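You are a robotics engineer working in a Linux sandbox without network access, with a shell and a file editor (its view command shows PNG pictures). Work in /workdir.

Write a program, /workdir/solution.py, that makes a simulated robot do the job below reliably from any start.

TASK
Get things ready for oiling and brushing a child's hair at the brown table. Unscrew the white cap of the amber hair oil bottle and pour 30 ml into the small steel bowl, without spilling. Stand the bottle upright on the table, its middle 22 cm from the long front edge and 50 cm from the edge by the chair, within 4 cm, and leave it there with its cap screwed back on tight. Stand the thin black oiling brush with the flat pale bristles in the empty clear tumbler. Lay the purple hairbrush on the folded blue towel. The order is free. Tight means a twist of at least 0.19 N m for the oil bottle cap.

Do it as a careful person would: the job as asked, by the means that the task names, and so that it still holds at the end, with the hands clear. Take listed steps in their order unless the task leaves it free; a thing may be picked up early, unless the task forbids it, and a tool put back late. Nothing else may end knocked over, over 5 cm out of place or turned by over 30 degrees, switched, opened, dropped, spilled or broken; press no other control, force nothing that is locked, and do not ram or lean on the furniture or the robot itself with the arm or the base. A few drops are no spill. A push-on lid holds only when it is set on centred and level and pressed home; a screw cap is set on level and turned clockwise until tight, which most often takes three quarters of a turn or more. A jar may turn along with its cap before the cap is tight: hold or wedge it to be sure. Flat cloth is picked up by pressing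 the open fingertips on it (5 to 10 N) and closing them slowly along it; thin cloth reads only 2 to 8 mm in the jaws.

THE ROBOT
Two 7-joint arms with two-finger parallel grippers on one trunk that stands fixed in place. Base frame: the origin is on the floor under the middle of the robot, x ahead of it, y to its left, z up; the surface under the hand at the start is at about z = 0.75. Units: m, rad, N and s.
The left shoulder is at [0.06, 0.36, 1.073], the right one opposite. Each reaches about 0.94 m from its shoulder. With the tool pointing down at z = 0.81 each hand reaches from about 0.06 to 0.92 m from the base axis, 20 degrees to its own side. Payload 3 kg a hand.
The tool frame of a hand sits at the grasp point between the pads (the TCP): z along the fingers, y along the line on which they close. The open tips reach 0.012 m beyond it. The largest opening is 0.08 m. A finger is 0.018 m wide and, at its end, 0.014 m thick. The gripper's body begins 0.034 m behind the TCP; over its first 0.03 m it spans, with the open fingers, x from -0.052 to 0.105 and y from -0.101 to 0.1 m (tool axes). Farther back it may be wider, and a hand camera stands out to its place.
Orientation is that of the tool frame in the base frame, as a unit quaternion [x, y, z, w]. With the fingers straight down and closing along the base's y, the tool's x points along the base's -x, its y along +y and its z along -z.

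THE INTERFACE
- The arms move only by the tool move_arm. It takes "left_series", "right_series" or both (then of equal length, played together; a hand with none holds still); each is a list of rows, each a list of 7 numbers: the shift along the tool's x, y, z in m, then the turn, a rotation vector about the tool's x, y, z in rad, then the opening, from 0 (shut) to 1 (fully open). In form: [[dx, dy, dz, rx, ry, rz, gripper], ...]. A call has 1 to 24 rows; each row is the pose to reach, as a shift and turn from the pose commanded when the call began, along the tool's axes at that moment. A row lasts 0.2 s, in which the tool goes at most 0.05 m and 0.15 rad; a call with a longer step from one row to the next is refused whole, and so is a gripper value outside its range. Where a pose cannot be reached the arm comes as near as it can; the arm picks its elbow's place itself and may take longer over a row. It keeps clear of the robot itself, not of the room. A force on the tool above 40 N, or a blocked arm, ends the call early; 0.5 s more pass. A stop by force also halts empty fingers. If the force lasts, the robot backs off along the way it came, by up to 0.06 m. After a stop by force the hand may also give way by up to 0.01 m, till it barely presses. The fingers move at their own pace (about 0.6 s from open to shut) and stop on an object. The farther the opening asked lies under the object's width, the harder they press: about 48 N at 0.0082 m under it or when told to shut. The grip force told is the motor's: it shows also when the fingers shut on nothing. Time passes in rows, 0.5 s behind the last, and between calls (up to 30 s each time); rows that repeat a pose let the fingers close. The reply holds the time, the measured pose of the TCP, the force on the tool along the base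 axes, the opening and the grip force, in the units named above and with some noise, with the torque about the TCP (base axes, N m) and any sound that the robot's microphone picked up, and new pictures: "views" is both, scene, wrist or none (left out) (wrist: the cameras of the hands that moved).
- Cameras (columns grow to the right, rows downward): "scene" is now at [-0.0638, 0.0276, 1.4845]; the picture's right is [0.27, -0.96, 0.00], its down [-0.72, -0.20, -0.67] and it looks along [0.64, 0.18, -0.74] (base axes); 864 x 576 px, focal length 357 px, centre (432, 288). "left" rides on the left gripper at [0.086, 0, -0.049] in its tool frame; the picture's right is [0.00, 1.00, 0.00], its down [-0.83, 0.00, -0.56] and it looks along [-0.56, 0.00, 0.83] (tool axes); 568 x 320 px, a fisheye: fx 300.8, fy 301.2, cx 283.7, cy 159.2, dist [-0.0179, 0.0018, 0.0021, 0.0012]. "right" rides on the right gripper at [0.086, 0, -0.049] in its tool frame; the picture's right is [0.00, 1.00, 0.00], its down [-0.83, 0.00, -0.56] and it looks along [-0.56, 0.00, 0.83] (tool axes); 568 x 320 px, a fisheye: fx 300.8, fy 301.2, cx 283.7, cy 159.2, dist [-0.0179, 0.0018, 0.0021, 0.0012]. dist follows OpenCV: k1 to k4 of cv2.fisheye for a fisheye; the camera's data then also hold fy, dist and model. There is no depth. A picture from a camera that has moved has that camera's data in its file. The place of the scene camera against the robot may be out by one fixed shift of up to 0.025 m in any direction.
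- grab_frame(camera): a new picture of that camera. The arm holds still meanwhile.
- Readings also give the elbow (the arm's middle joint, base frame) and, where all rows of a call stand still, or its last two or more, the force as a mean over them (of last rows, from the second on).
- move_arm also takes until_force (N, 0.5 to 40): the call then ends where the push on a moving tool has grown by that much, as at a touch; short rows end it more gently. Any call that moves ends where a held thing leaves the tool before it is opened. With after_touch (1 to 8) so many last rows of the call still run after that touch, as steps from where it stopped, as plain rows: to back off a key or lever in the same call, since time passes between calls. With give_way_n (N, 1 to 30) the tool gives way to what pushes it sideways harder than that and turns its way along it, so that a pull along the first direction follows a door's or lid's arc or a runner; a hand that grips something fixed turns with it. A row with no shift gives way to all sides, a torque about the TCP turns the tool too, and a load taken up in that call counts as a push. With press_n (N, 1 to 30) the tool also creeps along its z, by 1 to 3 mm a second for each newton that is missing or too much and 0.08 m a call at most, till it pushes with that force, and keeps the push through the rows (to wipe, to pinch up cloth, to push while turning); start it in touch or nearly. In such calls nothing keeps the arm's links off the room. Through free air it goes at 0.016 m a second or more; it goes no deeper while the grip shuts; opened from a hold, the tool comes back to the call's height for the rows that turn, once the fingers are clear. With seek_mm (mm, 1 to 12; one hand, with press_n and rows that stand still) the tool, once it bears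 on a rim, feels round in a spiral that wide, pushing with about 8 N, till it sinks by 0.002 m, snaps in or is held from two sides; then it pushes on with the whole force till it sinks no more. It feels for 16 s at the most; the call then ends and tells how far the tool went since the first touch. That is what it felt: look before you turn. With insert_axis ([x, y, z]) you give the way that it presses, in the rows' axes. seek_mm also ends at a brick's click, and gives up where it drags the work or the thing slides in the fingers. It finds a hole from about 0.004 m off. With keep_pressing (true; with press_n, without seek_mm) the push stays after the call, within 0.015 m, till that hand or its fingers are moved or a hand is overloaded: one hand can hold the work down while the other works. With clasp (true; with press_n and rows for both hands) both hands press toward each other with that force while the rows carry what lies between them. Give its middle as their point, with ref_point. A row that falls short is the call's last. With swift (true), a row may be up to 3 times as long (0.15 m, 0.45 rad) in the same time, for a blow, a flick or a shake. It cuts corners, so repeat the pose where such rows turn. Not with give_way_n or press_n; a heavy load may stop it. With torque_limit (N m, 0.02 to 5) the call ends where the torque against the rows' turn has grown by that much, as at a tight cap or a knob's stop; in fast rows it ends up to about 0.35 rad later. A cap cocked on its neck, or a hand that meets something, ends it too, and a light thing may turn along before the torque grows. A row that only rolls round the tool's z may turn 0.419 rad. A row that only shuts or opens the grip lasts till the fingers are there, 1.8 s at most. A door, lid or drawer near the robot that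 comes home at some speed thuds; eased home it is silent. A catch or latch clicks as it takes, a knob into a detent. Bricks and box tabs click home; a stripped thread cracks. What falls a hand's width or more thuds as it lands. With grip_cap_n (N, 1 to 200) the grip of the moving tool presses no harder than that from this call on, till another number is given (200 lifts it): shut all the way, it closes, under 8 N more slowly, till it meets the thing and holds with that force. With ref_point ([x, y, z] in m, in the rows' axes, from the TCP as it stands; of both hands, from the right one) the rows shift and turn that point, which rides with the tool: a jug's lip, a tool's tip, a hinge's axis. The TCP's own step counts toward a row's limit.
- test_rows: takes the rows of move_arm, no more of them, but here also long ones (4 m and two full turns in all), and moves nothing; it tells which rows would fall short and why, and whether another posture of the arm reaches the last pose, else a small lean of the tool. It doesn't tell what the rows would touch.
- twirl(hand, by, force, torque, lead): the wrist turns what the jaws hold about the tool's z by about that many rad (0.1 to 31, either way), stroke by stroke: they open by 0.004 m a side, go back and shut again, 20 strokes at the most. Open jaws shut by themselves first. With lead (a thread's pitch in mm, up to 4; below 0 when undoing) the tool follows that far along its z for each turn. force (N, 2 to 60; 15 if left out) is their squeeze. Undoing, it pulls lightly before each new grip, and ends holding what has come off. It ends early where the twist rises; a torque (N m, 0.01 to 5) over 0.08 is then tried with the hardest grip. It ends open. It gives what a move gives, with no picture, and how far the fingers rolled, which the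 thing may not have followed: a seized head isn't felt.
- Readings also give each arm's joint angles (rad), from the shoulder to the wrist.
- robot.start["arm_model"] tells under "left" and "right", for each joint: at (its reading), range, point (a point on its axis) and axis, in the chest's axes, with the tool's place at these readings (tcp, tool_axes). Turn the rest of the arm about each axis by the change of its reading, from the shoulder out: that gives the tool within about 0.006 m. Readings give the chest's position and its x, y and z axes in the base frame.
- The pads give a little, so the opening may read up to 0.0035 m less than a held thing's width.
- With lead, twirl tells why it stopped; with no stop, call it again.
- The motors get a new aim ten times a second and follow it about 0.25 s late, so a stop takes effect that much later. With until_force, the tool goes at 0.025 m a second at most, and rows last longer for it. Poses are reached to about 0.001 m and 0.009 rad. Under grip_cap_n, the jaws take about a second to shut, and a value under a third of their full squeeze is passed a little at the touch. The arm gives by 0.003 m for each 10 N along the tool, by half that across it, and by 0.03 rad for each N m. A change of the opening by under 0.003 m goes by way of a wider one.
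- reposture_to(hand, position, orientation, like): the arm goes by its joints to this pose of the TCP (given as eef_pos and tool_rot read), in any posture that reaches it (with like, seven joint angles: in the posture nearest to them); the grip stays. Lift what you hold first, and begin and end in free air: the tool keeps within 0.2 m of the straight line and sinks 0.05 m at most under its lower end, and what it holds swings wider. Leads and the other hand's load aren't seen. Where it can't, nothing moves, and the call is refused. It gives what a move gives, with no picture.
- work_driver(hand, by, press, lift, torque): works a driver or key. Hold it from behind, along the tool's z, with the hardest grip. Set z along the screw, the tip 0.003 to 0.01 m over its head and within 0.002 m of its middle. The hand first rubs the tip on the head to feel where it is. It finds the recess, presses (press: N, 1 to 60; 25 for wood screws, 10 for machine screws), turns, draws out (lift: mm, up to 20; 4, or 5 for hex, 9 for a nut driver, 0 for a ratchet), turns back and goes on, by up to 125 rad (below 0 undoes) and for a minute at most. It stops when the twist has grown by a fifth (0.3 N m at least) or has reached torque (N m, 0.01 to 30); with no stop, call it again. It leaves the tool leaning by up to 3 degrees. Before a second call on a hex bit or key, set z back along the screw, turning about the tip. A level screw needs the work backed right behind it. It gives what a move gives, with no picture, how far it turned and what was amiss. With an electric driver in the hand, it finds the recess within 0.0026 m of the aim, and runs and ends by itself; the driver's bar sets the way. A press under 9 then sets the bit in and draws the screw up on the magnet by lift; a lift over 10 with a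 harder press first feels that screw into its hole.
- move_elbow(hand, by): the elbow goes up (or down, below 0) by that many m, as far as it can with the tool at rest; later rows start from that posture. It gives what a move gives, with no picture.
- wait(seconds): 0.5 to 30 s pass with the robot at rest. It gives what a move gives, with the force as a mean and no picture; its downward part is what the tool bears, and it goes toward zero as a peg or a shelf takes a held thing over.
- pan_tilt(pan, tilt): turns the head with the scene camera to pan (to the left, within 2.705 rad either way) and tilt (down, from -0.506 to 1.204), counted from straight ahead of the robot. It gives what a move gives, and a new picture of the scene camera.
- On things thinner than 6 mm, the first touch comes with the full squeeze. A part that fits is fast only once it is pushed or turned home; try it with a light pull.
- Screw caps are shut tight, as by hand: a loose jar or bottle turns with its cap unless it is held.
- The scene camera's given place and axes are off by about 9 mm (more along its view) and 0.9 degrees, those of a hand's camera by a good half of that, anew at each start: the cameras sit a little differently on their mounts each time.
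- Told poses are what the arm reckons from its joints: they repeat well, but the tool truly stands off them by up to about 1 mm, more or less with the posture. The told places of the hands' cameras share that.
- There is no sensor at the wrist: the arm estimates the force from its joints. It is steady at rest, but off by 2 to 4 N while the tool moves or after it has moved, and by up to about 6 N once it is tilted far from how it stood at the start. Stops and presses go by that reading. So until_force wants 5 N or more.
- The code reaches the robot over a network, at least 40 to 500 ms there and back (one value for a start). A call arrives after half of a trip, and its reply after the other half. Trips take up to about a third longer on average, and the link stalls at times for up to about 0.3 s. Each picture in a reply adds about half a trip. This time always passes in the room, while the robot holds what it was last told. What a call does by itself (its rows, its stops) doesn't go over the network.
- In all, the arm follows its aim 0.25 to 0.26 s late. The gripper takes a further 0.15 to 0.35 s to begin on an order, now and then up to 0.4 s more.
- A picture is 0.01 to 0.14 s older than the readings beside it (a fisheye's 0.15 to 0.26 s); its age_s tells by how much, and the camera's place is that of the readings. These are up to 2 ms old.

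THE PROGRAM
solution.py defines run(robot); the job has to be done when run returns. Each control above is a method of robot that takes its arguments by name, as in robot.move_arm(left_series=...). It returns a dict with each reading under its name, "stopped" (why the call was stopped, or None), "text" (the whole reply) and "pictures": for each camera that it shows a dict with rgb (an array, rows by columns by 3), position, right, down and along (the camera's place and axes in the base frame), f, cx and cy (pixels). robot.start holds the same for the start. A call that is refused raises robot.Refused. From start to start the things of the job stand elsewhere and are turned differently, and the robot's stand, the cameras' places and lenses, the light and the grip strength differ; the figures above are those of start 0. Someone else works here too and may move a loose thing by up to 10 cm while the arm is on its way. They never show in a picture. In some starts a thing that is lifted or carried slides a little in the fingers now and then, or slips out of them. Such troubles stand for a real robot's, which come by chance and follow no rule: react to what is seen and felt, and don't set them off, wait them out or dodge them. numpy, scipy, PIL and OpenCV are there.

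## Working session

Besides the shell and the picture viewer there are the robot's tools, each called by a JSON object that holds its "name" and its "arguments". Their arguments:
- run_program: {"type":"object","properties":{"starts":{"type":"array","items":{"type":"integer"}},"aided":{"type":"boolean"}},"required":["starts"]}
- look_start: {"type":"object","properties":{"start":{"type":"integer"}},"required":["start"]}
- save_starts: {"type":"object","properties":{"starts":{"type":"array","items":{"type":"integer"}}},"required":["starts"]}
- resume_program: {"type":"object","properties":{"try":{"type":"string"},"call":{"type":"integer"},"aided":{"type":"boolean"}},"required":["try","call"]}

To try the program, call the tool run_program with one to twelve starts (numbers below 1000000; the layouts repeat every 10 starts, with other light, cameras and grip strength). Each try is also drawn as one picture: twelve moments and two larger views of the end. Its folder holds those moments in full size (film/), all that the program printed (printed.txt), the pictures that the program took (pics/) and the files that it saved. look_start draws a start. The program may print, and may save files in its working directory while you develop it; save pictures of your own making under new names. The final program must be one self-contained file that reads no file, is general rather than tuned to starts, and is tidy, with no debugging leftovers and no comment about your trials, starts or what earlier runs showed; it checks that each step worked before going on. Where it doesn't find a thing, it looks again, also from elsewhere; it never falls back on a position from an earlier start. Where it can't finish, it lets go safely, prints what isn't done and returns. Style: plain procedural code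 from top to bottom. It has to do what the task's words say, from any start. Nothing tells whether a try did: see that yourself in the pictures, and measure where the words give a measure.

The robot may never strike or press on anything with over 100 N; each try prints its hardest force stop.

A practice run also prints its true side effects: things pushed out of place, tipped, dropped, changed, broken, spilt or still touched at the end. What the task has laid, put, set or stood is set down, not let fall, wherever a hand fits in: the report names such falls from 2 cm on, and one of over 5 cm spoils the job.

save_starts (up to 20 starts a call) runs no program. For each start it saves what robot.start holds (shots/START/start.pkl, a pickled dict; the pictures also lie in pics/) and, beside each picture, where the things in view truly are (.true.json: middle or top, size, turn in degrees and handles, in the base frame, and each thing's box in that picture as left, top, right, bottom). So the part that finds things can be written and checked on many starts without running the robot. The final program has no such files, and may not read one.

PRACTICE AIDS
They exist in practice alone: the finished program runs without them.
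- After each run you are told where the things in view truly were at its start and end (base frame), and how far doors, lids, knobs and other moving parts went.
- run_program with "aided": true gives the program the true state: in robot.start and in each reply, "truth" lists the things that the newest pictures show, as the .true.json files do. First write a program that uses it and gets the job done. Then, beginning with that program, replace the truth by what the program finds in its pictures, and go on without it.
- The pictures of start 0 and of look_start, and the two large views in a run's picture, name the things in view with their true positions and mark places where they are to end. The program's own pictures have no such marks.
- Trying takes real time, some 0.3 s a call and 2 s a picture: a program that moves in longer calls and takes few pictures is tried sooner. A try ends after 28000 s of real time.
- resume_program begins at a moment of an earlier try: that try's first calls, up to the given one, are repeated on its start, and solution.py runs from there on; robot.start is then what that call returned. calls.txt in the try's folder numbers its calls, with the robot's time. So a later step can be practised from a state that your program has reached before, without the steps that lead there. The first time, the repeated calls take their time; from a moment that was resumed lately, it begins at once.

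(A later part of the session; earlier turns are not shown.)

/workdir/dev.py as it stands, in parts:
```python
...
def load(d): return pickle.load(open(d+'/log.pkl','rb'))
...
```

```bash
cd /workdir && sed -n 1140,1420p solution.py
```

```text
PASS_HEADING = 100
BODY_GRASP = PASS_PLACE + 0.032 * UP + toward(PASS_HEADING, 0.005), tool(PASS_HEADING, 0)
CAP_PLACE = np.array([0.51, 0.04])          # about where the loose cap waits
HEADINGS = range(-20, 240, 10)              # those in which the left hand can point down
POUR_BANK = 20      # the pouring hand leans away from the robot, which keeps its wrist within range
AFTERFLOW = 2.0     # ml that still arrive once the bottle is tipped back
MENISCUS = 6.0      # ml by which a still pool reads too high, as its edge creeps up the wall


def left_aside(robot, speed=1.0):
    """Takes the left hand up and out of the right hand's way; with the cap it stays over the bare table."""
    place, axes = pose('left')
    if place[2] < 1.0 and not in_reach(robot, 'left', (lifted(place, 1.05), axes)):
        go(robot, 'left', place + toward(90, 0.06))
    aside = lifted(CAP_PLACE if holding('left') else (0.5, 0.16), 1.09)
    travel(robot, 'left', aside, tool(PASS_HEADING), 1.05, speed)


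def close_views(robot, base, heading):
    """Two views from different sides, with the left hand just over the top of a bottle on this base."""
    place, side = base + 0.175 * UP, 1 if heading < 150 else -1
    turns = [turn for turn in side * np.array([90, -90, 60, -60, 30, -30])
             if min(clearance(place, tool(heading + share * turn), 0.7) for share in (0.3, 0.6, 1)) > 0.003]
    views = []
    for turn in turns[:1] + [0]:
        go(robot, 'left', place, tool(heading + turn))
        views += look(robot, 'left')
    return views


def fit_bottle(robot, base, heading, freedom, slides):
    """Looks closely at the bottle's top and gives the bottle's base and axis."""
    views = close_views(robot, base, heading)
    parts = SHOULDER, CAP if 'cap' in DONE else MOUTH
    base, axes, share = max((fit_round(views, parts, base + slide, np.eye(3), freedom) for slide in slides),
                            key=lambda fit: fit[2])
    if share < 0.33:
        raise Trouble('the top of the bottle is not to be made out')
    return base, axes[:, 2]


def fit_held_bottle(robot):
    """Where the bottle truly is in the right hand, in which it may have slid."""
    slides = [toward(PASS_HEADING, ahead) - down * UP for ahead in (0, 0.009) for down in (0, 0.007, 0.014)]
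    return fit_bottle(robot, PASS_PLACE, PASS_HEADING, (0.005, 0.005, 0.005, 0.01, 0.01, 0), slides)


def grip_top(robot, base, axis, name):
    """Comes down with the left hand and grips the cap, or the bare neck, of a bottle on this base."""
    place = base + (CAP_GRIP if 'cap' in DONE or name == 'cap' else CAP_GRIP - 0.003) * axis
    set_grip(robot, 'left', 0.7)
    go(robot, 'left', place + 0.03 * UP, speed=0.5)
    lower(robot, 'left', place, None, place[2] + 0.004)
    take(robot, 'left', name, (0.013, 0.029))


def top_grasp(name, spot, heading, pitch):
    """The left hand's pose on the top of the bottle, or on the loose cap, at this spot of the table."""
    axes = tool(heading, pitch)
    if name == 'cap':
        return lifted(spot, TABLE + 0.0115) - 0.008 * axes[:, 2], axes
    return lifted(spot, TABLE + CAP_GRIP), axes


def way_to(robot, name, spot, ways=((90, HEADINGS),)):
    """The heading and pitch in which the left hand can hold the bottle or the loose cap on this spot.

    The ways (pitch, headings) come in the order of preference.
    """
    options = []
    for rank, (pitch, headings) in enumerate(ways):
        for heading in headings:
            place, axes = top_grasp(name, spot, heading, pitch)
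            gap = clearance(place, axes, 0.7, name)
            if gap > 0.003:
                cost = 10 * rank + abs(wrapped(heading - PASS_HEADING)) / 100 - 200 * gap
                options.append((cost, 'left', [(lifted(spot, 1.02), axes), (place, axes)], (heading, pitch)))
    return choose(robot, options, 'the ' + name)


def come_over_bottle(robot):
    """Comes down over the standing bottle with the left hand, looking anew; gives the hand's heading."""
    need('bottle')
    GRIP['left'] = 0.7
    for _ in range(4):
        heading, _ = way_to(robot, 'bottle', PLACES['bottle'])
        travel(robot, 'left', lifted(PLACES['bottle'], 1.02), tool(heading), 1.02)
        if look_again(robot, 'left', 'bottle'):
            go(robot, 'left', lifted(PLACES['bottle'], 0.945))
            if look_again(robot, 'left', 'bottle'):
                return heading
    raise Trouble('the bottle does not stay in its place')


def pick_bottle(robot):
    """Lifts the standing bottle by its top with the left hand."""
    heading = come_over_bottle(robot)
    freedom = 0.005, 0.005, 0.001, 0.003, 0.003, 0
    grip_top(robot, *fit_bottle(robot, lifted(PLACES['bottle'], TABLE), heading, freedom, [0]), 'bottle')
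    rise(robot, 'left', 0.91, speed=0.3)
    rise(robot, 'left', PASS_PLACE[2] + CAP_GRIP, speed=0.5)
    del PLACES['bottle']


def pass_bottle(robot):
    """The right hand takes the bottle round its body, and the left hand lets go of it."""
    go(robot, 'left', PASS_PLACE + CAP_GRIP * UP, tool(PASS_HEADING), speed=0.5)
    place, axes = BODY_GRASP
    GRIP['right'] = 1.0
    go(robot, 'right', place - 0.16 * axes[:, 2] + 0.06 * UP, tool(PASS_HEADING + 10, 60))
    go(robot, 'right', place - 0.1 * axes[:, 2], axes)
    go(robot, 'right', place, speed=0.5)
    HELD['right'] = 'bottle', pose('right')
    if not 0.035 < set_grip(robot, 'right', 0) < 0.048:
        leave_bottle(robot)
        raise Trouble('the right hand has not got the bottle')
    set_grip(robot, 'left', 0.7)
    rise(robot, 'left', PASS_PLACE[2] + 0.175, speed=0.5)


def pick_fallen_bottle(robot):
    """Lifts the lying bottle with the right hand, round its body, and turns it upright."""
    grasps = [(abs(turn), 'right', -0.029, turn) for turn in range(-30, 31, 10)]
    pick_up(robot, 'fallen bottle', grasps, 0.767, 0.9, (0.035, 0.048), [200])
    HELD['right'] = 'bottle', pose('right')
    rise(robot, 'right', CRUISE, speed=0.5)
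    go(robot, 'right', np.array([0.5, -0.15, CRUISE]), tool(PASS_HEADING + 30, 80), speed=0.6)
    bring_bottle_back(robot)


def leave_bottle(robot):
    """The right hand opens and draws back from the bottle."""
    set_grip(robot, 'right', 1.0)
    place, axes = pose('right')
    go(robot, 'right', place - 0.1 * axes[:, 2], speed=0.6)
    go(robot, 'right', place - 0.16 * axes[:, 2] + 0.06 * UP, tool(PASS_HEADING + 10, 60))
    park(robot, 'right')


def unscrew_cap(robot, base, axis):
    """Takes the cap off the held bottle with the left hand."""
    for force in (40, 55, 60):
        grip_top(robot, base, axis, 'cap')
        if 'come off' in str(note(robot.twirl(hand='left', by=-12, force=force, lead=-3))['stopped']):
            DONE.discard('cap')
            PLACES['cap'] = np.r_[CAP_PLACE, 0]
            if not go(robot, 'left', pose('left')[0] + 0.03 * UP, touch=10):
                return
        set_grip(robot, 'left', 0.7)
        rise(robot, 'left', PASS_PLACE[2] + 0.175, speed=0.5)
    raise Trouble('the cap does not come off')


def hold_bottle_aside(robot, y):
    """Takes the right hand, with the bottle upright, well clear of the left hand's work at this y."""
    place = np.r_[BODY_GRASP[0][0], min(y - 0.34, -0.3), BODY_GRASP[0][2]]
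    if holding('right') and pose('right')[0][1] > place[1]:
        go(robot, 'right', place, BODY_GRASP[1], speed=0.5)


def cap_spot(robot):
    """Looks for a spot, bare but for the cap itself, where the cap can be set down."""
    hold_bottle_aside(robot, CAP_PLACE[1])
    views = look(robot, 'left')
    if not holding('left'):
        mark(views[0], 'wood', lifted(PLACES['cap'], 0.76))
    spot = bare_spot(views, CAP_PLACE, 0.09)
    hold_bottle_aside(robot, spot[1])
    return spot


def set_cap_down(robot, spot, heading, pitch, height):
    PLACES['cap'] = np.r_[spot, 0]
    travel(robot, 'left', lifted(spot, 0.8), tool(heading, pitch), height, speed=0.6)
    lower(robot, 'left', lifted(spot, 0.76), None, 0.785)
    release(robot, 'left', 0.6)
    rise(robot, 'left', 0.83, speed=0.4)


def put_cap_down(robot):
    """Stands the cap on the table, where it waits during the pouring."""
    left_aside(robot, speed=0.5)
    spot = cap_spot(robot)
    set_cap_down(robot, spot, *way_to(robot, 'cap', spot), 1.02)


def come_over_cap(robot, toppling=()):
    """Brings the left hand near the loose cap, upright where there is room; gives its heading and pitch.

    With headings for toppling the cap, the hand leans in one of these if it can.
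    """
    hold_bottle_aside(robot, PLACES['cap'][1])
    GRIP['left'] = 0.7
    ways = (50, toppling), (90, toppling), (90, HEADINGS), (70, HEADINGS), (50, HEADINGS)
    heading, pitch = way_to(robot, 'cap', PLACES['cap'], ways)
    place, axes = top_grasp('cap', PLACES['cap'], heading, pitch)
    travel(robot, 'left', place - 0.09 * axes[:, 2], axes, 1.02)
    return heading, pitch


def locate_cap(views):
    """Notes where close views show the loose cap; gives its axis's heading if it lies on its side."""
    score, place, axis = fit_loose_cap(views, PLACES.pop('cap'))
    if score < 0.7:
        raise Trouble('the cap is not to be made out')
    PLACES['cap'] = place
    return axis


def move_cap(robot, toppling=()):
    """Moves the loose cap to a free spot; gives the heading in which it is to be toppled further, or None.

    To topple it by a quarter turn, the fingers lean one way to take it and the other way to set it down.
    """
    left_aside(robot)
    spot = cap_spot(robot)
    heading, pitch = come_over_cap(robot, toppling)
    locate_cap(look(robot, 'left'))
    place, axes = top_grasp('cap', PLACES['cap'], heading, pitch)
    if pitch == 50 and heading in toppling:
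        pitch = 114
    roomy = [way for way in range(30, 240, 10) if clearance(*top_grasp('cap', spot, way, 50), 0.7, 'cap') > 0.006]
    landing, _ = way_to(robot, 'cap', spot, ((pitch, roomy), (pitch, HEADINGS)))
    go(robot, 'left', place - 0.09 * axes[:, 2])
    lower(robot, 'left', place, axes, place[2] + 0.004)
    take(robot, 'left', 'cap', (0.018, 0.029))
    go(robot, 'left', place - 0.05 * axes[:, 2], speed=0.3)
    set_cap_down(robot, spot, landing, pitch, 0.93)
    return landing if heading in toppling else None


def inspect_cap(robot):
    """Looks closely at the loose cap from above; gives the views and its axis's heading if it lies on its side."""
    for _ in range(3):
        heading, pitch = come_over_cap(robot)
        locate_cap(look(robot, 'left'))
        if pitch == 90:
            views = close_views(robot, lifted(PLACES['cap'], TABLE - 0.108), heading)
            return views, locate_cap(views)
        move_cap(robot)
    raise Trouble('there is no room above the cap')


def seek_cap(robot, attempt):
    """Looks over the table for the loose cap, and closely at the likeliest spots in turn."""
    hold_bottle_aside(robot, 0)
    for place in cap_candidates(look_around(robot, ['left'], attempt))[:3]:
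        PLACES['cap'] = place
        try:
            return inspect_cap(robot)
        except Trouble:
            if holding('left'):
                raise
            PLACES.pop('cap', None)
    raise Trouble('the cap is not to be seen')


def fetch_cap(robot, attempt):
    """Picks the loose cap up from the table with the left hand, toppling it until its open end is down."""
    views, axis = inspect_cap(robot) if 'cap' in PLACES else seek_cap(robot, attempt)
    fell = None
    for _ in range(7):
        if axis is None and not is_upturned(views, PLACES['cap']):
            break
        headings = HEADINGS if axis is None else (axis, axis + 180)
        onward = [heading for heading in headings if fell is not None and abs(wrapped(heading - fell)) < 50]
        fell = move_cap(robot, onward if onward and axis is not None else headings)
        views, axis = inspect_cap(robot)
    else:
        raise Trouble('the cap does not come to stand upright')
    base = lifted(PLACES['cap'], TABLE - 0.108)
    base, _, share = fit_round(views, (CAP,), base, np.eye(3), (0.005, 0.005, 0.001, 0, 0, 0))
    if share < 0.4:
        raise Trouble('the cap is not to be made out')
    grip_top(robot, base, UP, 'cap')
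    rise(robot, 'left', 0.8, speed=0.3)
    rise(robot, 'left', 1.0, speed=0.6)


def pouring_pose(lip, heading, tilt):
    """The right hand's pose that tilts the bottle with its lip over the bowl."""
```

```bash
cd /workdir && sed -n 1420,1728p solution.py
```

```text
    """The right hand's pose that tilts the bottle with its lip over the bowl."""
    axes = tool(heading, tilt, POUR_BANK)
    height = 0.823 + max(0.0, 0.122 * np.cos(np.radians(tilt)) - 0.01)
    return lifted(PLACES['bowl'], height) - toward(heading, 0.005) - axes @ lip, axes


def set_up_pouring(robot, lip, distance):
    """Brings the bottle over the bowl and the left camera opposite; gives the heading, or None if the bowl moved."""
    def back(heading):
        place, axes = pouring_pose(lip, heading, 45)
        return place + 0.07 * UP - toward(heading, 0.07), axes

    options = []
    for cost, heading in enumerate((105, 120, 90, 135, 75, 150)):
        poses = [back(heading), pouring_pose(lip, heading, 70), pouring_pose(lip, heading, 100)]
        if clearance(*poses[1], 0.55, 'bowl') > 0.01:
            options.append((cost, 'right', poses, heading))
    heading = choose(robot, options, 'the bowl')
    go(robot, 'right', *back(heading), speed=0.5)
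    options = []
    for cost, (side, pitch) in enumerate(((0, 108), (0, 98), (-20, 108), (20, 108), (-40, 98), (40, 98))):
        camera = lifted(PLACES['bowl'], 0.765 + 1.11 * distance) + toward(heading + side, distance)
        axes = tool(heading + side, pitch)
        place = camera - axes @ (0.086, 0, -0.049)
        poses = [(place + 0.065 * UP, tool(heading + side, 98)), (place, axes)]
        options.append((cost, 'left', poses, poses))
    high, low = choose(robot, options, 'look into the bowl')
    go(robot, 'left', *high)
    if not look_again(robot, 'left', 'bowl'):
        return None
    go(robot, 'right', *pouring_pose(lip, heading, 70), speed=0.4)
    if not in_reach(robot, 'left', low):
        return None
    go(robot, 'left', *low, speed=0.5)
    ready = look_again(robot, 'left', 'bowl') and in_reach(robot, 'right', pouring_pose(lip, heading, 100))
    return heading if ready else None


def read_oil(robot):
    """The oil in the bowl as the left camera shows it now; None if the bowl is not in its place."""
    view = make_view('left', robot.grab_frame(camera='left')['pictures']['left'], NOW)
    centre = fit_bowl(view, PLACES['bowl'][:2])
    return None if centre is None else oil_in_bowl(view, centre)


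def pour_bout(robot, lip, heading, tilt, settled):
    """Tilts the bottle slowly on until the bowl holds enough, and tips it back; gives the tilt reached."""
    oil, still = settled, True
    try:
        go(robot, 'right', *pouring_pose(lip, heading, tilt), speed=0.25)
        then = NOW['clock']
        while oil is not None and tilt < 100:
            still = still and abs(oil - settled) < 3
            if oil - MENISCUS * still > OIL_WANTED - AFTERFLOW:
                break
            tilt += min(0.8, (0.5 if still else 0.25) * (NOW['clock'] - then))
            then = NOW['clock']
            go(robot, 'right', *pouring_pose(lip, heading, tilt))
            oil = read_oil(robot)
    finally:
        go(robot, 'right', *pouring_pose(lip, heading, 70), speed=0.6)
    return tilt


def pour_until_enough(robot, lip, heading):
    """Pours in bouts, and reads the settled pool after each; tells whether the bowl stayed in sight."""
    tilt = 81.0
    for _ in range(6):
        note(robot.wait(seconds=1.5))
        settled = read_oil(robot)
        if settled is None:
            return False
        if settled - MENISCUS > OIL_WANTED - AFTERFLOW:
            DONE.update(('oil', 'bowl'))
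            return True
        tilt = pour_bout(robot, lip, heading, tilt, settled)
    raise Trouble('the oil in the bowl does not come to the amount wanted')


def pour_oil(robot, lip, attempt):
    """Pours while the left camera watches the bowl, from a little farther off at each new try."""
    for step in range(attempt, attempt + 4):
        left_aside(robot)
        heading = set_up_pouring(robot, lip, 0.18 + 0.015 * step)
        if heading is not None and pour_until_enough(robot, lip, heading):
            return
    raise Trouble('the bowl does not stay in sight')


def right_bottle(robot):
    """Takes the left hand aside, and brings the bottle in the right hand upright at its carrying height."""
    left_aside(robot, speed=0.6)
    heading, tilt, _ = angles('right', *pose('right'))
    place = lifted(pose('right')[0], BODY_GRASP[0][2])
    if tilt > 30:
        go(robot, 'right', place, tool(heading, 30), speed=0.4)
    go(robot, 'right', place, BODY_GRASP[1], speed=0.5)


def bring_bottle_back(robot):
    """Takes the bottle in the right hand to where the left hand can reach its top."""
    if np.linalg.norm(pose('right')[0] - BODY_GRASP[0]) > 0.005:
        right_bottle(robot)
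        go(robot, 'right', *BODY_GRASP, speed=0.5)
        go(robot, 'right', *BODY_GRASP)


def cap_slide(robot):
    """How far the cap has slid down in the left hand, as seen against the dark table."""
    left_aside(robot, speed=0.5)
    hold_bottle_aside(robot, 0)
    views = look(robot, 'left')
    base = pose('left')[0] - CAP_GRIP * UP
    freedom, reaches = (0.001, 0.001, 0.005, 0, 0, 0), (0.003, 0.0015, 0.001)
    fits = [fit_round(views, (CAP,), base - slide * UP, np.eye(3), freedom, reaches) for slide in (0, 0.005, 0.01)]
    return base[2] - max(fits, key=lambda fit: fit[2])[0][2]


def screw_cap_on(robot):
    """Sets the cap in the left hand on the held bottle and screws it tight."""
    for _ in range(2):
        slide = cap_slide(robot)
        bring_bottle_back(robot)
        base, axis = fit_held_bottle(robot)
        seat = base + (CAP_GRIP + slide) * axis
        go(robot, 'left', seat + 0.04 * UP, speed=0.7)
        go(robot, 'left', seat + 0.02 * UP, speed=0.3)
        if not lower(robot, 'left', seat - 0.004 * UP, None, seat[2] + 0.025) or pose('left')[0][2] > seat[2] + 0.01:
            rise(robot, 'left', PASS_PLACE[2] + 0.175, speed=0.3)
            continue
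        if slide > 0.003:
            set_grip(robot, 'left', 0.45)
            go(robot, 'left', pose('left')[0] - slide * UP, speed=0.3)
        reply = note(robot.twirl(hand='left', by=12, force=30, lead=3, torque=0.3))
        set_grip(robot, 'left', 0.7)
        rise(robot, 'left', PASS_PLACE[2] + 0.175, speed=0.5)
        rolled = re.search(r'rolled: (\S+)', reply['text'])
        if 'torque asked' in str(reply['stopped']) and rolled and float(rolled.group(1)) > 2:
            DONE.add('cap')
            del PLACES['cap']
            return
        unscrew_cap(robot, base, axis)
    raise Trouble('the cap does not go back on')


def take_bottle_back(robot):
    """The left hand takes the bottle by its top, and the right hand lets go of it."""
    bring_bottle_back(robot)
    try:
        base, axis = fit_held_bottle(robot)
    except Trouble:
        base, axis = PASS_PLACE, UP
    grip_top(robot, base, axis, 'bottle')
    leave_bottle(robot)


def bottle_spot(robot, near):
    """The freest spot close to a place on which the left hand can stand the bottle, and the hand's axes there."""
    spots = grid(near, 0.02, 0.005).reshape(-1, 2)
    away = np.linalg.norm(spots - near[:2], axis=1)
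    room = np.linalg.norm(spots[:, None] - solid_points('bottle')[:, :2], axis=2).min(1)
    for best in np.argsort(0.3 * away - np.minimum(room, 0.05)):
        if away[best] < 0.021 and room[best] > 0.026:
            try:
                return spots[best], tool(*way_to(robot, 'bottle', spots[best]))
            except NoWay:
                continue
    raise NoWay('there is no room for the bottle')


def stand_bottle(robot, near):
    """Stands the bottle, which hangs from the left hand, close to a place."""
    spot, axes = bottle_spot(robot, near)
    place = lifted(spot, TABLE + CAP_GRIP)
    travel(robot, 'left', place + 0.04 * UP, axes, PASS_PLACE[2] + CAP_GRIP, speed=0.5)
    if not lower(robot, 'left', place - 0.012 * UP, axes, place[2] + 0.022):
        raise Trouble('the bottle has not met the table')
    set_grip(robot, 'left', 0.7)
    rise(robot, 'left', 0.99, speed=0.5)
    PLACES['bottle'] = np.r_[spot, 0]
    look_again(robot, 'left', 'bottle')
    park(robot, 'left')


def stand_bottle_aside(robot):
    stand_bottle(robot, bare_spot(VIEWS['table'], PLACES['table'][:2] + (0.04, 0), 0.15))


def open_and_pour(robot, attempt):
    """Takes the cap off the bottle in the right hand and pours, from wherever that has got to."""
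    if holding('left') == 'cap':
        put_cap_down(robot)
    bring_bottle_back(robot)
    base, axis = fit_held_bottle(robot)
    place, axes = pose('right')
    lip = (base + 0.122 * axis + toward(PASS_HEADING, 0.008) - place) @ axes
    if 'cap' in DONE:
        unscrew_cap(robot, base, axis)
        put_cap_down(robot)
    pour_oil(robot, lip, attempt)


def close_bottle(robot):
    """Puts the cap, wherever it is, back on the bottle in the right hand."""
    for attempt in range(5):
        try:
            if holding('left'):
                put_cap_down(robot)
            right_bottle(robot)
            fetch_cap(robot, attempt)
            return screw_cap_on(robot)
        except Trouble as trouble:
            if not holding('right'):
                raise
            print('Trouble:', trouble)
    raise Trouble('the bottle is still open')


def serve_oil(robot):
    need('table', 'bowl')
    if 'fallen bottle' in PLACES:
        pick_fallen_bottle(robot)
    else:
        pick_bottle(robot)
        if not {'oil', 'cap'} <= DONE:
            pass_bottle(robot)
    for attempt in range(3):
        try:
            if 'oil' not in DONE:
                open_and_pour(robot, attempt)
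        except Trouble as trouble:
            if attempt == 2 or not holding('right'):
                raise
            print('Trouble:', trouble)
    if 'cap' not in DONE:
        close_bottle(robot)
    if holding('right'):
        take_bottle_back(robot)
    stand_bottle(robot, PLACES['table'])
    if np.linalg.norm(PLACES['bottle'][:2] - PLACES['table'][:2]) > 0.028:
        raise Trouble('the bottle does not stand on its place')
    DONE.add('bottle')


# ---------------------------------------------------------------- the whole job

def put_back(robot, hand):
    """Sets a held brush down where it was picked up."""
    place, axes = HELD[hand][1]
    travel(robot, hand, place + 0.04 * UP, axes, 1.04, speed=0.6)
    lower(robot, hand, place - 0.002 * UP, axes, place[2] + 0.03)
    set_grip(robot, hand, 0.6)


def let_go(robot):
    """Brings whatever the hands hold safely to rest, and takes them out of the way."""
    steps = (
        (lambda: holding('right') == 'bottle' and holding('left') != 'bottle' and 'cap' not in DONE, close_bottle, ()),
        (lambda: holding('left') == 'cap', put_cap_down, ()),
        (lambda: holding('right') == holding('left') == 'bottle', leave_bottle, ()),
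        (lambda: holding('right') == 'bottle', take_bottle_back, ()),
        (lambda: holding('left') == 'bottle', stand_bottle, (PLACES.get('table'),)),
        (lambda: holding('left') == 'bottle', stand_bottle_aside, ()),
        (lambda: holding('right') == 'oiling brush', put_back, ('right',)),
        (lambda: holding('left') in ('hairbrush', 'oiling brush'), put_back, ('left',)),
        (lambda: not holding('right'), withdraw, ('right',)),
        (lambda: not holding('left'), withdraw, ('left',)))
    for is_due, step, arguments in steps:
        try:
            if is_due():
                step(robot, *arguments)
        except (Trouble, robot.Refused) as trouble:
            print('Trouble while letting go:', trouble)


def withdraw(robot, hand):
    set_grip(robot, hand, 0.7)
    park(robot, hand)


def run(robot):
    note(robot.start)
    GRIP.update(left=1.0, right=1.0)
    MOUNT.update(left=np.zeros(6), right=np.zeros(6))
    DONE.add('cap')
    jobs = ('hairbrush', lay_hairbrush), ('oiling brush', stand_oiling_brush), ('bottle', serve_oil)
    surveys, stale = 0, True
    for part, job in jobs * 3:
        for _ in range(3):
            if part in DONE:
                break
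            try:
                if stale:
                    surveys += 1
                    survey(robot, surveys - 1)
                    stale = False
                job(robot)
            except (Trouble, robot.Refused) as trouble:
                print('Trouble:', trouble)
                stale = True
                let_go(robot)
                if isinstance(trouble, NoWay):
                    break
    undone = [words for part, words in (('hairbrush', 'the hairbrush is not on the towel'),
                                        ('oiling brush', 'the oiling brush is not in the tumbler'),
                                        ('oil', 'the oil is not poured'),
                                        ('cap', 'the cap is not screwed on'),
                                        ('bottle', 'the bottle is not on its place')) if part not in DONE]
    print('Not done: ' + '; '.join(undone) if undone else 'All done.')
```

```bash
cd /workdir && sed -n 1,38p solution.py; sed -n 645,935p solution.py
```

```text
"""Gets a table ready for oiling and brushing hair.

The hand cameras survey the table.  The hairbrush then goes onto the towel and the oiling
brush into the tumbler.  Last, the left hand passes the bottle to the right hand, unscrews the
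cap and watches the bowl while the right hand pours, screws the cap back on and stands the
bottle on its place.  Units are m, s, N and ml; angles are in degrees unless named otherwise.
"""
import re

import cv2
import numpy as np
from scipy.optimize import least_squares
from scipy.spatial.transform import Rotation as Rot

TABLE = 0.75
OIL_WANTED = 30.0
BOTTLE_PLACE = np.array([0.22, 0.497])      # from the front edge and from the edge by the chair
UP = np.array([0.0, 0.0, 1.0])
HANDS = ('left', 'right')

NOW = {}        # the newest readings
GRIP = {}       # the opening last asked of each hand
HELD = {}       # what each hand has taken, and the pose in which it took it
MOUNT = {}      # shift and turn of each hand camera against its told pose
PLACES = {}     # x, y and heading of the things, as last seen
VIEWS = {}      # the view in which each thing was last looked at closely; for the table, those of the survey
DONE = set()    # the parts of the task that are done


class Trouble(Exception):
    """A step could not be done."""


class NoWay(Trouble):
    """No hand has a clear way to a place."""


# ---------------------------------------------------------------- cameras
    'bottle': (ring(0.022, 16), (0.76, 0.79, 0.82, 0.85, 0.88)),
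    'fallen bottle': (box(-0.061, 0.069, 0.022), (0.77, 0.794)),
    'bowl': (ring(0.042), (0.77, 0.785)),
    'tumbler': (ring(0.04), (0.76, 0.8, 0.842)),
    'towel': (box(-0.119, 0.119, 0.088, 16), (0.77, 0.805)),
    'hairbrush': (np.r_[sides(*HANDLE), sides(*PADDLE)], (0.76, np.repeat((0.773, 0.788), 24))),
    'oiling brush': (box(-0.085, 0.085, 0.012, 16), (0.758,)),
    'cap': (ring(0.013, 8), (0.76, 0.772)),
    'standing brush': (box(0.04, 0.078, 0.015, 4), (0.87, 0.905)),
}


def note(reply):
    NOW.update(reply)
    return reply


def pose(hand):
    return np.array(NOW[hand + '_eef_pos'], float), Rot.from_quat(NOW[hand + '_tool_rot']).as_matrix()


def holding(hand):
    """The name of what a hand holds, or None."""
    gripping = GRIP[hand] == 0 and NOW[hand + '_opening'] > 0.003
    return HELD[hand][0] if gripping and hand in HELD else None


def check_hands():
    """Raises a Trouble when a shut hand has lost what it took."""
    for hand in list(HELD):
        if GRIP[hand] == 0 and not holding(hand):
            name, _ = HELD.pop(hand)
            PLACES.pop(name, None)
            raise Trouble(f'the {name} has slipped out of the {hand} hand')


def tool(heading, pitch=90.0, bank=0.0):
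    """Tool axes with the fingers pitched down from a heading; at 90 the camera stands out toward it."""
    return Rot.from_euler('ZXY', [heading, bank, pitch], degrees=True).as_matrix() @ LEVEL


def from_shoulder(hand, place):
    return place[0] - 0.06, place[1] - 0.36 * SIDE[hand]


def bearing(hand, place):
    """The heading from a hand's shoulder to a place."""
    return np.degrees(np.arctan2(*from_shoulder(hand, place)[::-1]))


def wrist_middle(hand, place, pitch):
    """The heading of the tool at which the wrist is in the middle of its range."""
    return bearing(hand, place) - SIDE[hand] * (90 + 1.5 * np.clip(pitch, 0, 90))


def angles(hand, place, axes):
    """Heading, pitch and bank of tool axes, with the heading counted within the wrist's range."""
    heading, bank, pitch = Rot.from_matrix(axes @ LEVEL.T).as_euler('ZXY', degrees=True)
    middle = wrist_middle(hand, place, pitch)
    return np.array([middle + wrapped(heading - middle), pitch, bank])


def wrist_strain(hand, place, axes):
    """How much of its range the wrist uses in a pose; beyond 1 the elbow has to swing out."""
    heading, pitch, _ = angles(hand, place, axes)
    return abs(heading - wrist_middle(hand, place, pitch)) / 153


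def path(hand, start, goal, speed):
    """Poses along the straight way between two poses; at speed 1 they are the longest rows allowed."""
    first, last = angles(hand, *start), angles(hand, *goal)
    if Rot.from_matrix(start[1].T @ goal[1]).magnitude() < 0.5:
        last[0] = first[0] + wrapped(last[0] - first[0])
    length = max(np.linalg.norm(goal[0] - start[0]) / 0.045, np.abs(last - first).sum() / 8)
    return [(start[0] + share * (goal[0] - start[0]), tool(*(first + share * (last - first))))
            for share in np.linspace(0, 1, int(length / speed) + 2)[1:]]


def rows_to(hand, poses):
    here, now = pose(hand)
    return [np.r_[now.T @ (place - here), Rot.from_matrix(now.T @ axes).as_rotvec(), GRIP[hand]].tolist()
            for place, axes in poses]


def in_reach(robot, hand, *goals):
    """Whether a hand can go through these poses, one after the other."""
    poses = [pose(hand)]
    for goal in goals:
        poses += path(hand, poses[-1], goal, 8)
    try:
        return 'every row is in reach' in robot.test_rows(**{hand + '_series': rows_to(hand, poses[1:25])})['text']
    except robot.Refused:
        return False


def move(robot, goals, speed=1.0, touch=None):
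    """Takes hands straight to their goal poses.  With touch (N) it tells whether they met something."""
    options = {'until_force': touch} if touch else {}
    for _ in range(8):
        paths = {hand: path(hand, pose(hand), goal, speed) for hand, goal in goals.items()}
        count = max(len(poses) for poses in paths.values())
        series = {hand + '_series': rows_to(hand, (poses + poses[-1:] * count)[:min(count, 24)])
                  for hand, poses in paths.items()}
        stopped = note(robot.move_arm(**series, **options))['stopped']
        check_hands()
        if stopped and touch and 'as much as was asked' in stopped:
            return True
        if stopped:
            raise Trouble(stopped)
        if count <= 24:
            break
    for hand, (place, axes) in goals.items():
        here, now = pose(hand)
        if np.linalg.norm(here - place) > 0.012 or Rot.from_matrix(now.T @ axes).magnitude() > 0.08:
            raise Trouble(f'the {hand} hand did not get to its goal')
    return False


def go(robot, hand, place, axes=None, speed=1.0, touch=None):
    return move(robot, {hand: (place, pose(hand)[1] if axes is None else axes)}, speed, touch)


def rise(robot, hand, height, speed=1.0):
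    if pose(hand)[0][2] < height - 0.005:
        go(robot, hand, lifted(pose(hand)[0], height), speed=speed)


def travel(robot, hand, place, axes, height=CRUISE, speed=1.0):
    """Goes to a pose by way of a safe height."""
    rise(robot, hand, height, speed)
    go(robot, hand, lifted(place, max(height, place[2])), axes, speed)
    if place[2] < height:
        go(robot, hand, place, axes, speed)


def lower(robot, hand, place, axes, highest):
    """Goes down gently to a pose or to a touch, which must not come above the height given."""
    for _ in range(3):
        far = pose(hand)[0][2] > highest + 0.006
        touched = far and go(robot, hand, lifted(place, highest + 0.003), axes, touch=6)
        touched = touched or go(robot, hand, place, axes, speed=0.03, touch=6)
        if pose(hand)[0][2] < highest:
            return touched
    raise Trouble(f'something is in the way of the {hand} hand')


def set_grip(robot, hand, opening, force=200):
    """Opens or shuts a hand (0 to 1) and gives the gap between its pads."""
    GRIP[hand] = opening
    note(robot.move_arm(**{hand + '_series': [[0] * 6 + [opening]] * 3}, grip_cap_n=force))
    return NOW[hand + '_opening']


def take(robot, hand, name, widths, forces=(200,)):
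    """Shuts a hand on a thing with these forces in turn; opens it again unless the gap is within the widths."""
    opening = GRIP[hand]
    HELD[hand] = name, pose(hand)
    for force in forces:
        gap = set_grip(robot, hand, 0, force)
    if not widths[0] < gap < widths[1]:
        set_grip(robot, hand, opening)
        raise Trouble(f'the {name} is not properly between the fingers')


def release(robot, hand, opening):
    """Eases the grip before it opens, so that a light thing stays where it stands."""
    for step in (0, opening):
        set_grip(robot, hand, step, 5)


def park(robot, hand):
    """Takes an empty hand out of the way, with its arm in the posture that it first had."""
    place = np.array([0.45, 0.42 * SIDE[hand], 1.1])
    rise(robot, hand, 1.04)
    if in_reach(robot, hand, (place, tool(180))):
        go(robot, hand, place, tool(180))
    try:
        note(robot.reposture_to(hand=hand, position=place.tolist(), orientation=[0.0, 1.0, 0.0, 0.0],
                                like=list(robot.start[hand + '_joint angles'])))
    except robot.Refused:
        go(robot, hand, place, tool(180))


def solid_points(skip):
    points = [np.array([[9.0, 9.0, 0.0]])]
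    for name, (shape, heights) in SOLIDS.items():
        if name in PLACES and name != skip:
            spots = PLACES[name][:2] + turned(shape, PLACES[name][2])
            points += [lifted(spots, z + lift_of(name)) for z in heights]
    return np.concatenate(points)


def clearance(place, axes, opening, skip=None):
    """The least gap between a hand in this pose and the things on the table, counted up to 2 cm."""
    points = (solid_points(skip) - place) @ axes
    fingers = 0.04 * opening + 0.02
    boxes = (((-0.036, -0.102, -0.3), (0.036, 0.102, -0.034)), ((-0.054, -0.032, -0.3), (0.106, 0.032, -0.034)),
             ((-0.055, -0.055, -0.3), (0.055, 0.055, -0.1)), ((-0.01, -fingers, -0.1), (0.01, fingers, 0.012)))
    return min(0.02, *(np.maximum(low - points, points - high).max(1).min() for low, high in boxes))


def choose(robot, options, what):
    """Of the options (cost, hand, poses, choice), the cheapest one whose poses are in reach."""
    easy = [option for option in options if max(wrist_strain(option[1], *goal) for goal in option[2]) <= 1]
    for _, hand, poses, choice in sorted(easy, key=lambda option: option[0])[:24]:
        if in_reach(robot, hand, *poses):
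            return choice
    raise NoWay('there is no clear way to ' + what)


# ---------------------------------------------------------------- looking

# Poses (x, y, z, heading, pitch) of the left and the right hand for the survey.
SURVEY = [((0.40, 0.25, 1.06, 180, 80), (0.40, -0.25, 1.06, 180, 80)),
          ((0.50, 0.24, 1.04, 130, 100), (0.50, -0.22, 1.04, 230, 100)),
          ((0.60, 0.30, 1.06, 90, 62), (0.55, -0.32, 1.06, 270, 65)),
          ((0.68, 0.20, 1.08, 20, 62), (0.66, -0.16, 1.08, 340, 62)),
          ((0.70, 0.10, 1.08, 100, 70), (0.48, -0.30, 1.05, 200, 75))]


def look(robot, *hands):
    """Lets the hands settle and gives their cameras' views."""
    reply = note(robot.move_arm(**{hand + '_series': [[0] * 6 + [GRIP[hand]]] for hand in hands}, views='wrist'))
    return [make_view(hand, reply['pictures'][hand], reply) for hand in hands]


def look_around(robot, hands, attempt):
    """Views of the whole table, from other places at each attempt."""
    shift = toward(120 * attempt, 0.04 * min(attempt, 1))
    views = []
    for hand in hands:
        if holding(hand):
            raise Trouble(f'the {hand} hand is not free')
        GRIP[hand] = 1.0
        rise(robot, hand, 1.04)
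    for stop in SURVEY:
        move(robot, {hand: (np.array(spot[:3]) + shift, tool(*spot[3:]))
                     for hand, spot in zip(HANDS, stop) if hand in hands})
        views += look(robot, *hands)
    for hand in hands:
        park(robot, hand)
    return views


def survey(robot, attempt):
    """Notes where the things are that are still to be handled."""
    views = VIEWS['table'] = look_around(robot, HANDS, attempt)
    if 'cameras' not in DONE and calibrate(views):
        DONE.add('cameras')
    for name in ('table', 'towel', 'hairbrush', 'tumbler', 'oiling brush', 'bowl', 'bottle'):
        if name not in DONE:
            find(views, name)
    if 'bottle' not in DONE and find(views, 'fallen bottle'):
        PLACES.pop('bottle', None)


def bare_spot(views, near, reach, length=0.0):
    """A spot within reach of a place, away from the things, with bare wood round it and so far ahead of it."""
    cells = grid(near, reach + 0.2, 0.005)
    wood = cv2.blur(fused(views, 'wood', cells, TABLE)[..., 0], (5, 5))
    wood = cv2.erode(wood, np.ones((13 + round(length / 0.005), 13)), anchor=(6, 6))[40:-40, 40:-40].ravel()
    spots = cells[40:-40, 40:-40].reshape(-1, 2)
    room = np.linalg.norm(spots[:, None] - solid_points('cap')[:, :2], axis=2).min(1)
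    return spots[np.argmax(wood + 10 * np.minimum(room, 0.12) - 2 * np.linalg.norm(spots - near, axis=1))]


def need(*names):
    for name in names:
        if name not in PLACES:
            raise Trouble(f'the {name} is not to be seen')


def look_again(robot, hand, name):
    """Notes where a hand's camera shows a thing now; tells whether it has stayed where it was."""
    views = look(robot, hand)
    if name == 'towel':
        hide_hairbrush(views[0])
    before = PLACES[name]
    (near, near_score), (far, far_score) = (match(views, name, before, half, lift_of(name, -0.04))
                                            for half in (0.012, 0.14))
    place, score = (far, far_score) if far_score > near_score + 0.05 else (near, near_score)
    if score < looks(name)[1]:
        raise Trouble(f'the {name} is no longer to be seen')
    PLACES[name], VIEWS[name] = place, views[0]
    turn = wrapped(2 * (place[2] - before[2])) / 2 if name == 'towel' else wrapped(place[2] - before[2])
    return np.linalg.norm(place[:2] - before[:2]) < 0.015 and abs(turn) < 10


# ---------------------------------------------------------------- the brushes

HAIRBRUSH_PITCH = 80        # the hand leans so that its camera stays above the towel
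```

```bash
cd /workdir && cut -c1-110 runs/041_start73/calls.txt | sed -n 128,250p
```

```text
128 290.7 s move_arm
129 291.9 s move_arm
130 292.9 s move_arm
131 294.1 s move_arm
132 295.1 s move_arm
133 296.6 s move_arm
134 297.6 s move_arm
135 298.8 s move_arm
136 299.9 s move_arm
137 301.1 s move_arm
138 302.1 s move_arm
139 303.3 s move_arm
140 304.5 s move_arm
141 308.3 s move_arm
142 309.3 s move_arm
143 312.6 s move_arm
144 313.6 s move_arm
145 317.0 s move_arm
146 318.0 s move_arm
147 320.3 s move_arm
148 321.6 s move_arm
149 323.4 s move_arm
150 325.4 s move_arm
151 327.4 s move_arm
152 329.2 s move_arm
153 330.9 s move_arm
154 333.7 s move_arm
155 334.8 s move_arm
156 335.1 s test_rows
157 338.6 s move_arm
158 339.6 s reposture_to
159 340.0 s test_rows
160 341.6 s move_arm
161 342.6 s move_arm
162 343.0 s test_rows
163 344.0 s move_arm
164 345.0 s reposture_to
165 346.8 s move_arm
166 347.2 s test_rows
167 350.2 s move_arm
168 351.3 s reposture_to
169 353.2 s move_arm
170 354.2 s move_arm
171 357.2 s move_arm
172 358.2 s move_arm
173 362.1 s move_arm
174 363.2 s move_arm
175 366.4 s move_arm
176 367.4 s move_arm
177 372.5 s move_arm
178 373.6 s move_arm
179 374.2 s test_rows
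180 378.4 s move_arm
181 379.8 s reposture_to
182 380.1 s test_rows
183 382.0 s move_arm
184 383.2 s reposture_to
185 389.3 s test_rows
186 389.6 s test_rows
187 390.0 s test_rows
188 395.2 s move_arm
189 396.4 s move_arm
190 397.4 s move_arm
191 399.1 s move_arm
192 400.1 s move_arm
193 401.6 s move_arm
194 402.6 s move_arm
195 405.2 s move_arm
196 407.2 s move_arm
197 409.5 s move_arm
198 411.0 s move_arm
199 413.0 s move_arm
200 414.4 s move_arm
201 420.0 s move_arm
202 425.6 s move_arm
203 430.6 s move_arm
204 434.7 s move_arm
205 438.7 s move_arm
206 440.9 s move_arm
207 442.0 s move_arm
208 445.3 s move_arm
209 446.3 s move_arm
210 449.7 s move_arm
211 450.7 s move_arm
212 454.4 s move_arm
213 455.4 s move_arm
214 458.9 s move_arm
215 459.9 s move_arm
216 463.5 s move_arm
217 464.5 s move_arm
218 468.2 s move_arm
219 469.3 s move_arm
220 472.2 s move_arm
221 473.3 s move_arm
222 476.7 s move_arm
223 477.1 s test_rows
224 478.8 s move_arm
225 480.3 s move_arm
226 481.5 s move_arm
227 482.2 s test_rows
228 484.7 s move_arm
229 487.6 s move_arm
230 488.7 s move_arm
231 489.9 s move_arm
232 493.2 s move_arm
233 494.2 s move_arm
234 497.1 s move_arm
235 498.0 s move_arm
236 501.0 s move_arm
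237 502.0 s move_arm
238 504.8 s move_arm
239 505.9 s move_arm
240 509.2 s move_arm
241 510.3 s move_arm
242 510.8 s test_rows
243 514.2 s move_arm
244 515.5 s reposture_to
245 532.1 s move_arm
246 536.4 s move_arm
247 537.5 s move_arm
248 540.8 s move_arm
249 541.9 s move_arm
250 544.7 s move_arm
```

```bash
cd /workdir && cut -c1-110 runs/041_start73/calls.txt | sed -n 96,128p; cat devlog.py; cat ed.py; cat show.py; cat dl.sh; sed -n 636,646p solution.py
```

```text
96 198.8 s move_arm
97 200.7 s move_arm
98 202.1 s move_arm
99 204.1 s move_arm
100 206.0 s move_arm
101 209.5 s move_arm
102 212.1 s move_arm
103 213.9 s move_arm
104 216.1 s move_arm
105 218.0 s move_arm
106 219.5 s move_arm
107 222.7 s move_arm
108 223.7 s move_arm
109 227.1 s move_arm
110 228.1 s move_arm
111 230.1 s move_arm
112 231.4 s move_arm
113 233.3 s move_arm
114 235.4 s move_arm
115 237.4 s move_arm
116 267.7 s twirl
117 269.7 s move_arm
118 275.4 s move_arm
119 278.2 s move_arm
120 281.7 s move_arm
121 282.7 s move_arm
122 284.1 s move_arm
123 285.2 s move_arm
124 286.2 s move_arm
125 287.4 s move_arm
126 288.5 s move_arm
127 289.7 s move_arm
128 290.7 s move_arm


# ======== development logging (never part of the final file)
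import pickle, sys, time
np.set_printoptions(precision=4, suppress=True, linewidth=220)
LOG, TRUTH, OUT = [], {}, open('dev.txt', 'w')
def say(*a):
    print('%6.1f' % NOW.get('clock', 0), *a, file=OUT, flush=True)
def caller(skip=('look', 'caller', 'mv', 'wrap', '<listcomp>', 'move', 'go', 'note', 'nt', 'rise', 'travel')):
    f, names = sys._getframe(1), []
    while f and f.f_code.co_name not in ('run', '_run') and len(names) < 2:
        if f.f_code.co_name not in skip: names.append(f.f_code.co_name)
        f = f.f_back
    return '<'.join(names)
_note, _make_view, _run = note, make_view, run
def nt(reply):
    for t in reply.get('truth') or []: TRUTH[t['name']] = t
    _note(reply)
    if reply.get('stopped'): say('STOP', caller(), reply['stopped'][:70], re.findall(r'rolled: \S+', reply['text']), NOW['left_eef_pos'], NOW['right_eef_pos'])
    if 'sound' in reply.get('text', '').lower(): say('SOUND', [l for l in reply['text'].split('\n') if 'sound' in l.lower()])
    return reply
def mv(hand, picture, readings):
    v = _make_view(hand, picture, readings)
    LOG.append(dict(tag=caller(), pics={hand: dict(picture, rgb=cv2.imencode('.png', np.asarray(picture['rgb']))[1].tobytes())}, all=dict(TRUTH),
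                    now={k: x for k, x in NOW.items() if k not in ('pictures', 'truth', 'text')}, places={k: x.copy() for k, x in PLACES.items()}))
    return v
note, make_view = nt, mv
NAMES = {'towel': 'folded hand towel', 'bottle': 'hair oil bottle', 'cap': 'oil bottle cap', 'bowl': 'steel oil bowl', 'laid hairbrush': 'hairbrush'}
def err(name, place):
    t = TRUTH.get(NAMES.get(name, name))
    return '' if t is None or place is None else 'err %s %.0f' % (np.round((place[:2] - t['centre'][:2]) * 1000, 1), wrapped(place[2] - t.get('yaw', 0)))
def spy(name, show):
    f = globals()[name]
    def wrap(*a, **k):
        t = time.process_time(); r = f(*a, **k); s = show(r, *a, **k)
        if s is not None: say('#%d' % (len(LOG) - 1), name, caller(), s, '' if time.process_time() - t < 1.5 else 'cpu %.1f' % (time.process_time() - t))
        return r
    globals()[name] = wrap
def fit_err(r, views, parts, *a):
    t = TRUTH.get('oil bottle cap' if len(parts) == 1 else 'hair oil bottle')
    top = r[0] + 0.119 * r[1][:, 2]
    return '%s tilt %s q %.2f' % (top, np.round(np.degrees(r[1][:2, 2]), 1), r[2]) + ('' if t is None else ' err %s' % np.round((top - t['centre'] - (len(parts) > 1) * 0.058 * UP) * 1000, 1))
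spy('match', lambda r, v, n, c=0, h=1, lift=0: None if 0.01 < np.max(h) < 0.02 or n == 'cap' else '%s %s %.2f %s' % (n, r[0], r[1], err(n, r[0])))
spy('fit_round', lambda r, *a: fit_err(r, *a) if r[2] > 0.3 else None)
spy('calibrate', lambda r, v: '%s %s' % (r, MOUNT))
spy('choose', lambda r, robot, o, w: '%s %s of %d' % (w, (r[0], angles('left', *r[:2]).round()) if isinstance(r, tuple) and isinstance(r[0], np.ndarray) else r, len(o)))
spy('fit_loose_cap', lambda r, *a: '%.2f %s %s %s' % (*r, err('cap', r[1])))
0 and spy('in_reach', lambda r, robot, hand, *g: None if r else '%s NO %s %s' % (hand, g[-1][0], angles(hand, *g[-1])))
spy('set_grip', lambda r, robot, hand, o, f=200: '%s %.2f -> %.4f %.1fN' % (hand, o, r, NOW[hand + '_grasp_force']) if o == 0 else None)
spy('read_oil', lambda r, robot: '%s tilt %.1f' % (r if r is None else round(r, 1), angles('right', *pose('right'))[1]))
spy('lower', lambda r, robot, hand, p, a, h: '%s z %.4f aim %.4f' % (r, pose(hand)[0][2], p[2]))
spy('cap_slide', lambda r, robot: '%.4f' % r)
spy('darkened', lambda r, *a: '%.3f' % r)
spy('towel_misfit', lambda r, *a: '%.5f' % r)
spy('bare_spot', lambda r, *a: str(r))
_let_go = let_go
def let_go(robot):
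    say('TROUBLE', sys.exc_info()[1]); _let_go(robot)
def run(robot):
    try: (globals().get('experiment') or _run)(robot)
    finally:
        say('END', DONE); pickle.dump(LOG, open('log.pkl', 'wb'))
_print = print
def print(*a, **k):
    if 'file' in k or 'done' in str(a[0]).lower(): _print(*a, **k)
    else: say('PRINT', *a)
def sub(f,a,b):
    f='/workdir/src/'+[x for x in __import__('os').listdir('/workdir/src') if x.startswith(f)][0]
    s=open(f).read(); assert s.count(a)==1,(f,a,s.count(a)); open(f,'w').write(s.replace(a,b))
def fn(f,name,new):
    import re,os
    f='/workdir/src/'+[x for x in os.listdir('/workdir/src') if x.startswith(f)][0]
    s=open(f).read(); m=re.search(r'^def '+name+r'\(.*?(?=^\S|\Z)',s,re.S|re.M); 
    body=re.search(r'^def '+name+r'\(.*\n(?:(?:[ \t].*)?\n)*',s,re.M); old=body.group(0); tail=len(old)-len(old.rstrip('\n'))
    open(f,'w').write(s.replace(old,(new.strip('\n')+'\n'*tail) if new.strip() else ''))
from dev import *
d=sys.argv[1] if '/' in sys.argv[1] else glob.glob('runs/'+sys.argv[1]+'*')[0]; L=load(d); cols=int(sys.argv[2]); ims=[]
for a in sys.argv[3:]:
    for i in (range(int(a.split('-')[0]),int(a.split('-')[1])+1) if '-' in a else [int(a)]):
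        v=views([L[i]])[0]; im=bgr(v['rgb']); cv2.putText(im,'%d %s'%(i,v['tag'][:30]),(4,14),0,0.5,(0,255,0),1); ims.append(im)
mont(ims,cols=cols,w=min(568,1500//cols))
#!/bin/sh
# short dev log of a run: dl.sh RUN [from-time]
awk -v t0=${2:-0} '$1>=t0' runs/$1*/dev.txt | sed -e 's/<genexpr><//; s/<[a-z_]*//; s/  */ /g; s/\[ /[/g; s/stopped in row //; s/the force on the tool changed by as much/touch/' | awk '{k=$2 $3; if(k==p && $3=="fit_round") next; p=k; print}' | cut -c1-${W:-150}
# ---------------------------------------------------------------- moving the arms

LEVEL = np.array([[0.0, 0, 1], [0, -1, 0], [1, 0, 0]])      # tool axes with the fingers ahead, camera on top
SIDE = {'left': 1, 'right': -1}
OTHER = {'left': 'right', 'right': 'left'}
CRUISE = 0.97       # a hand at this height clears everything on the table

# Outlines and heights of the things that a hand must keep clear of.
SOLIDS = {
    'bottle': (ring(0.022, 16), (0.76, 0.79, 0.82, 0.85, 0.88)),
    'fallen bottle': (box(-0.061, 0.069, 0.022), (0.77, 0.794)),
```

```bash
cd /workdir && python3 - <<'E'
import cv2, numpy as np, json
names=['108','110','113','115','134','136','149','153','155','157','159','161']
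ims=[]
for n in names:
    im=cv2.imread(f'runs/041_start73/pics/{n}_left.png')
    j=json.load(open(f'runs/041_start73/pics/{n}_left.json'))
    cv2.putText(im,n+' '+str(np.round(j['position'],3)),(5,20),0,0.55,(0,255,255),2)
    ims.append(cv2.resize(im,None,fx=0.75,fy=0.75))
cv2.imwrite('v/a.png',np.vstack([np.hstack(ims[i:i+3]) for i in range(0,12,3)]))
E
```

```text
(no output)
```

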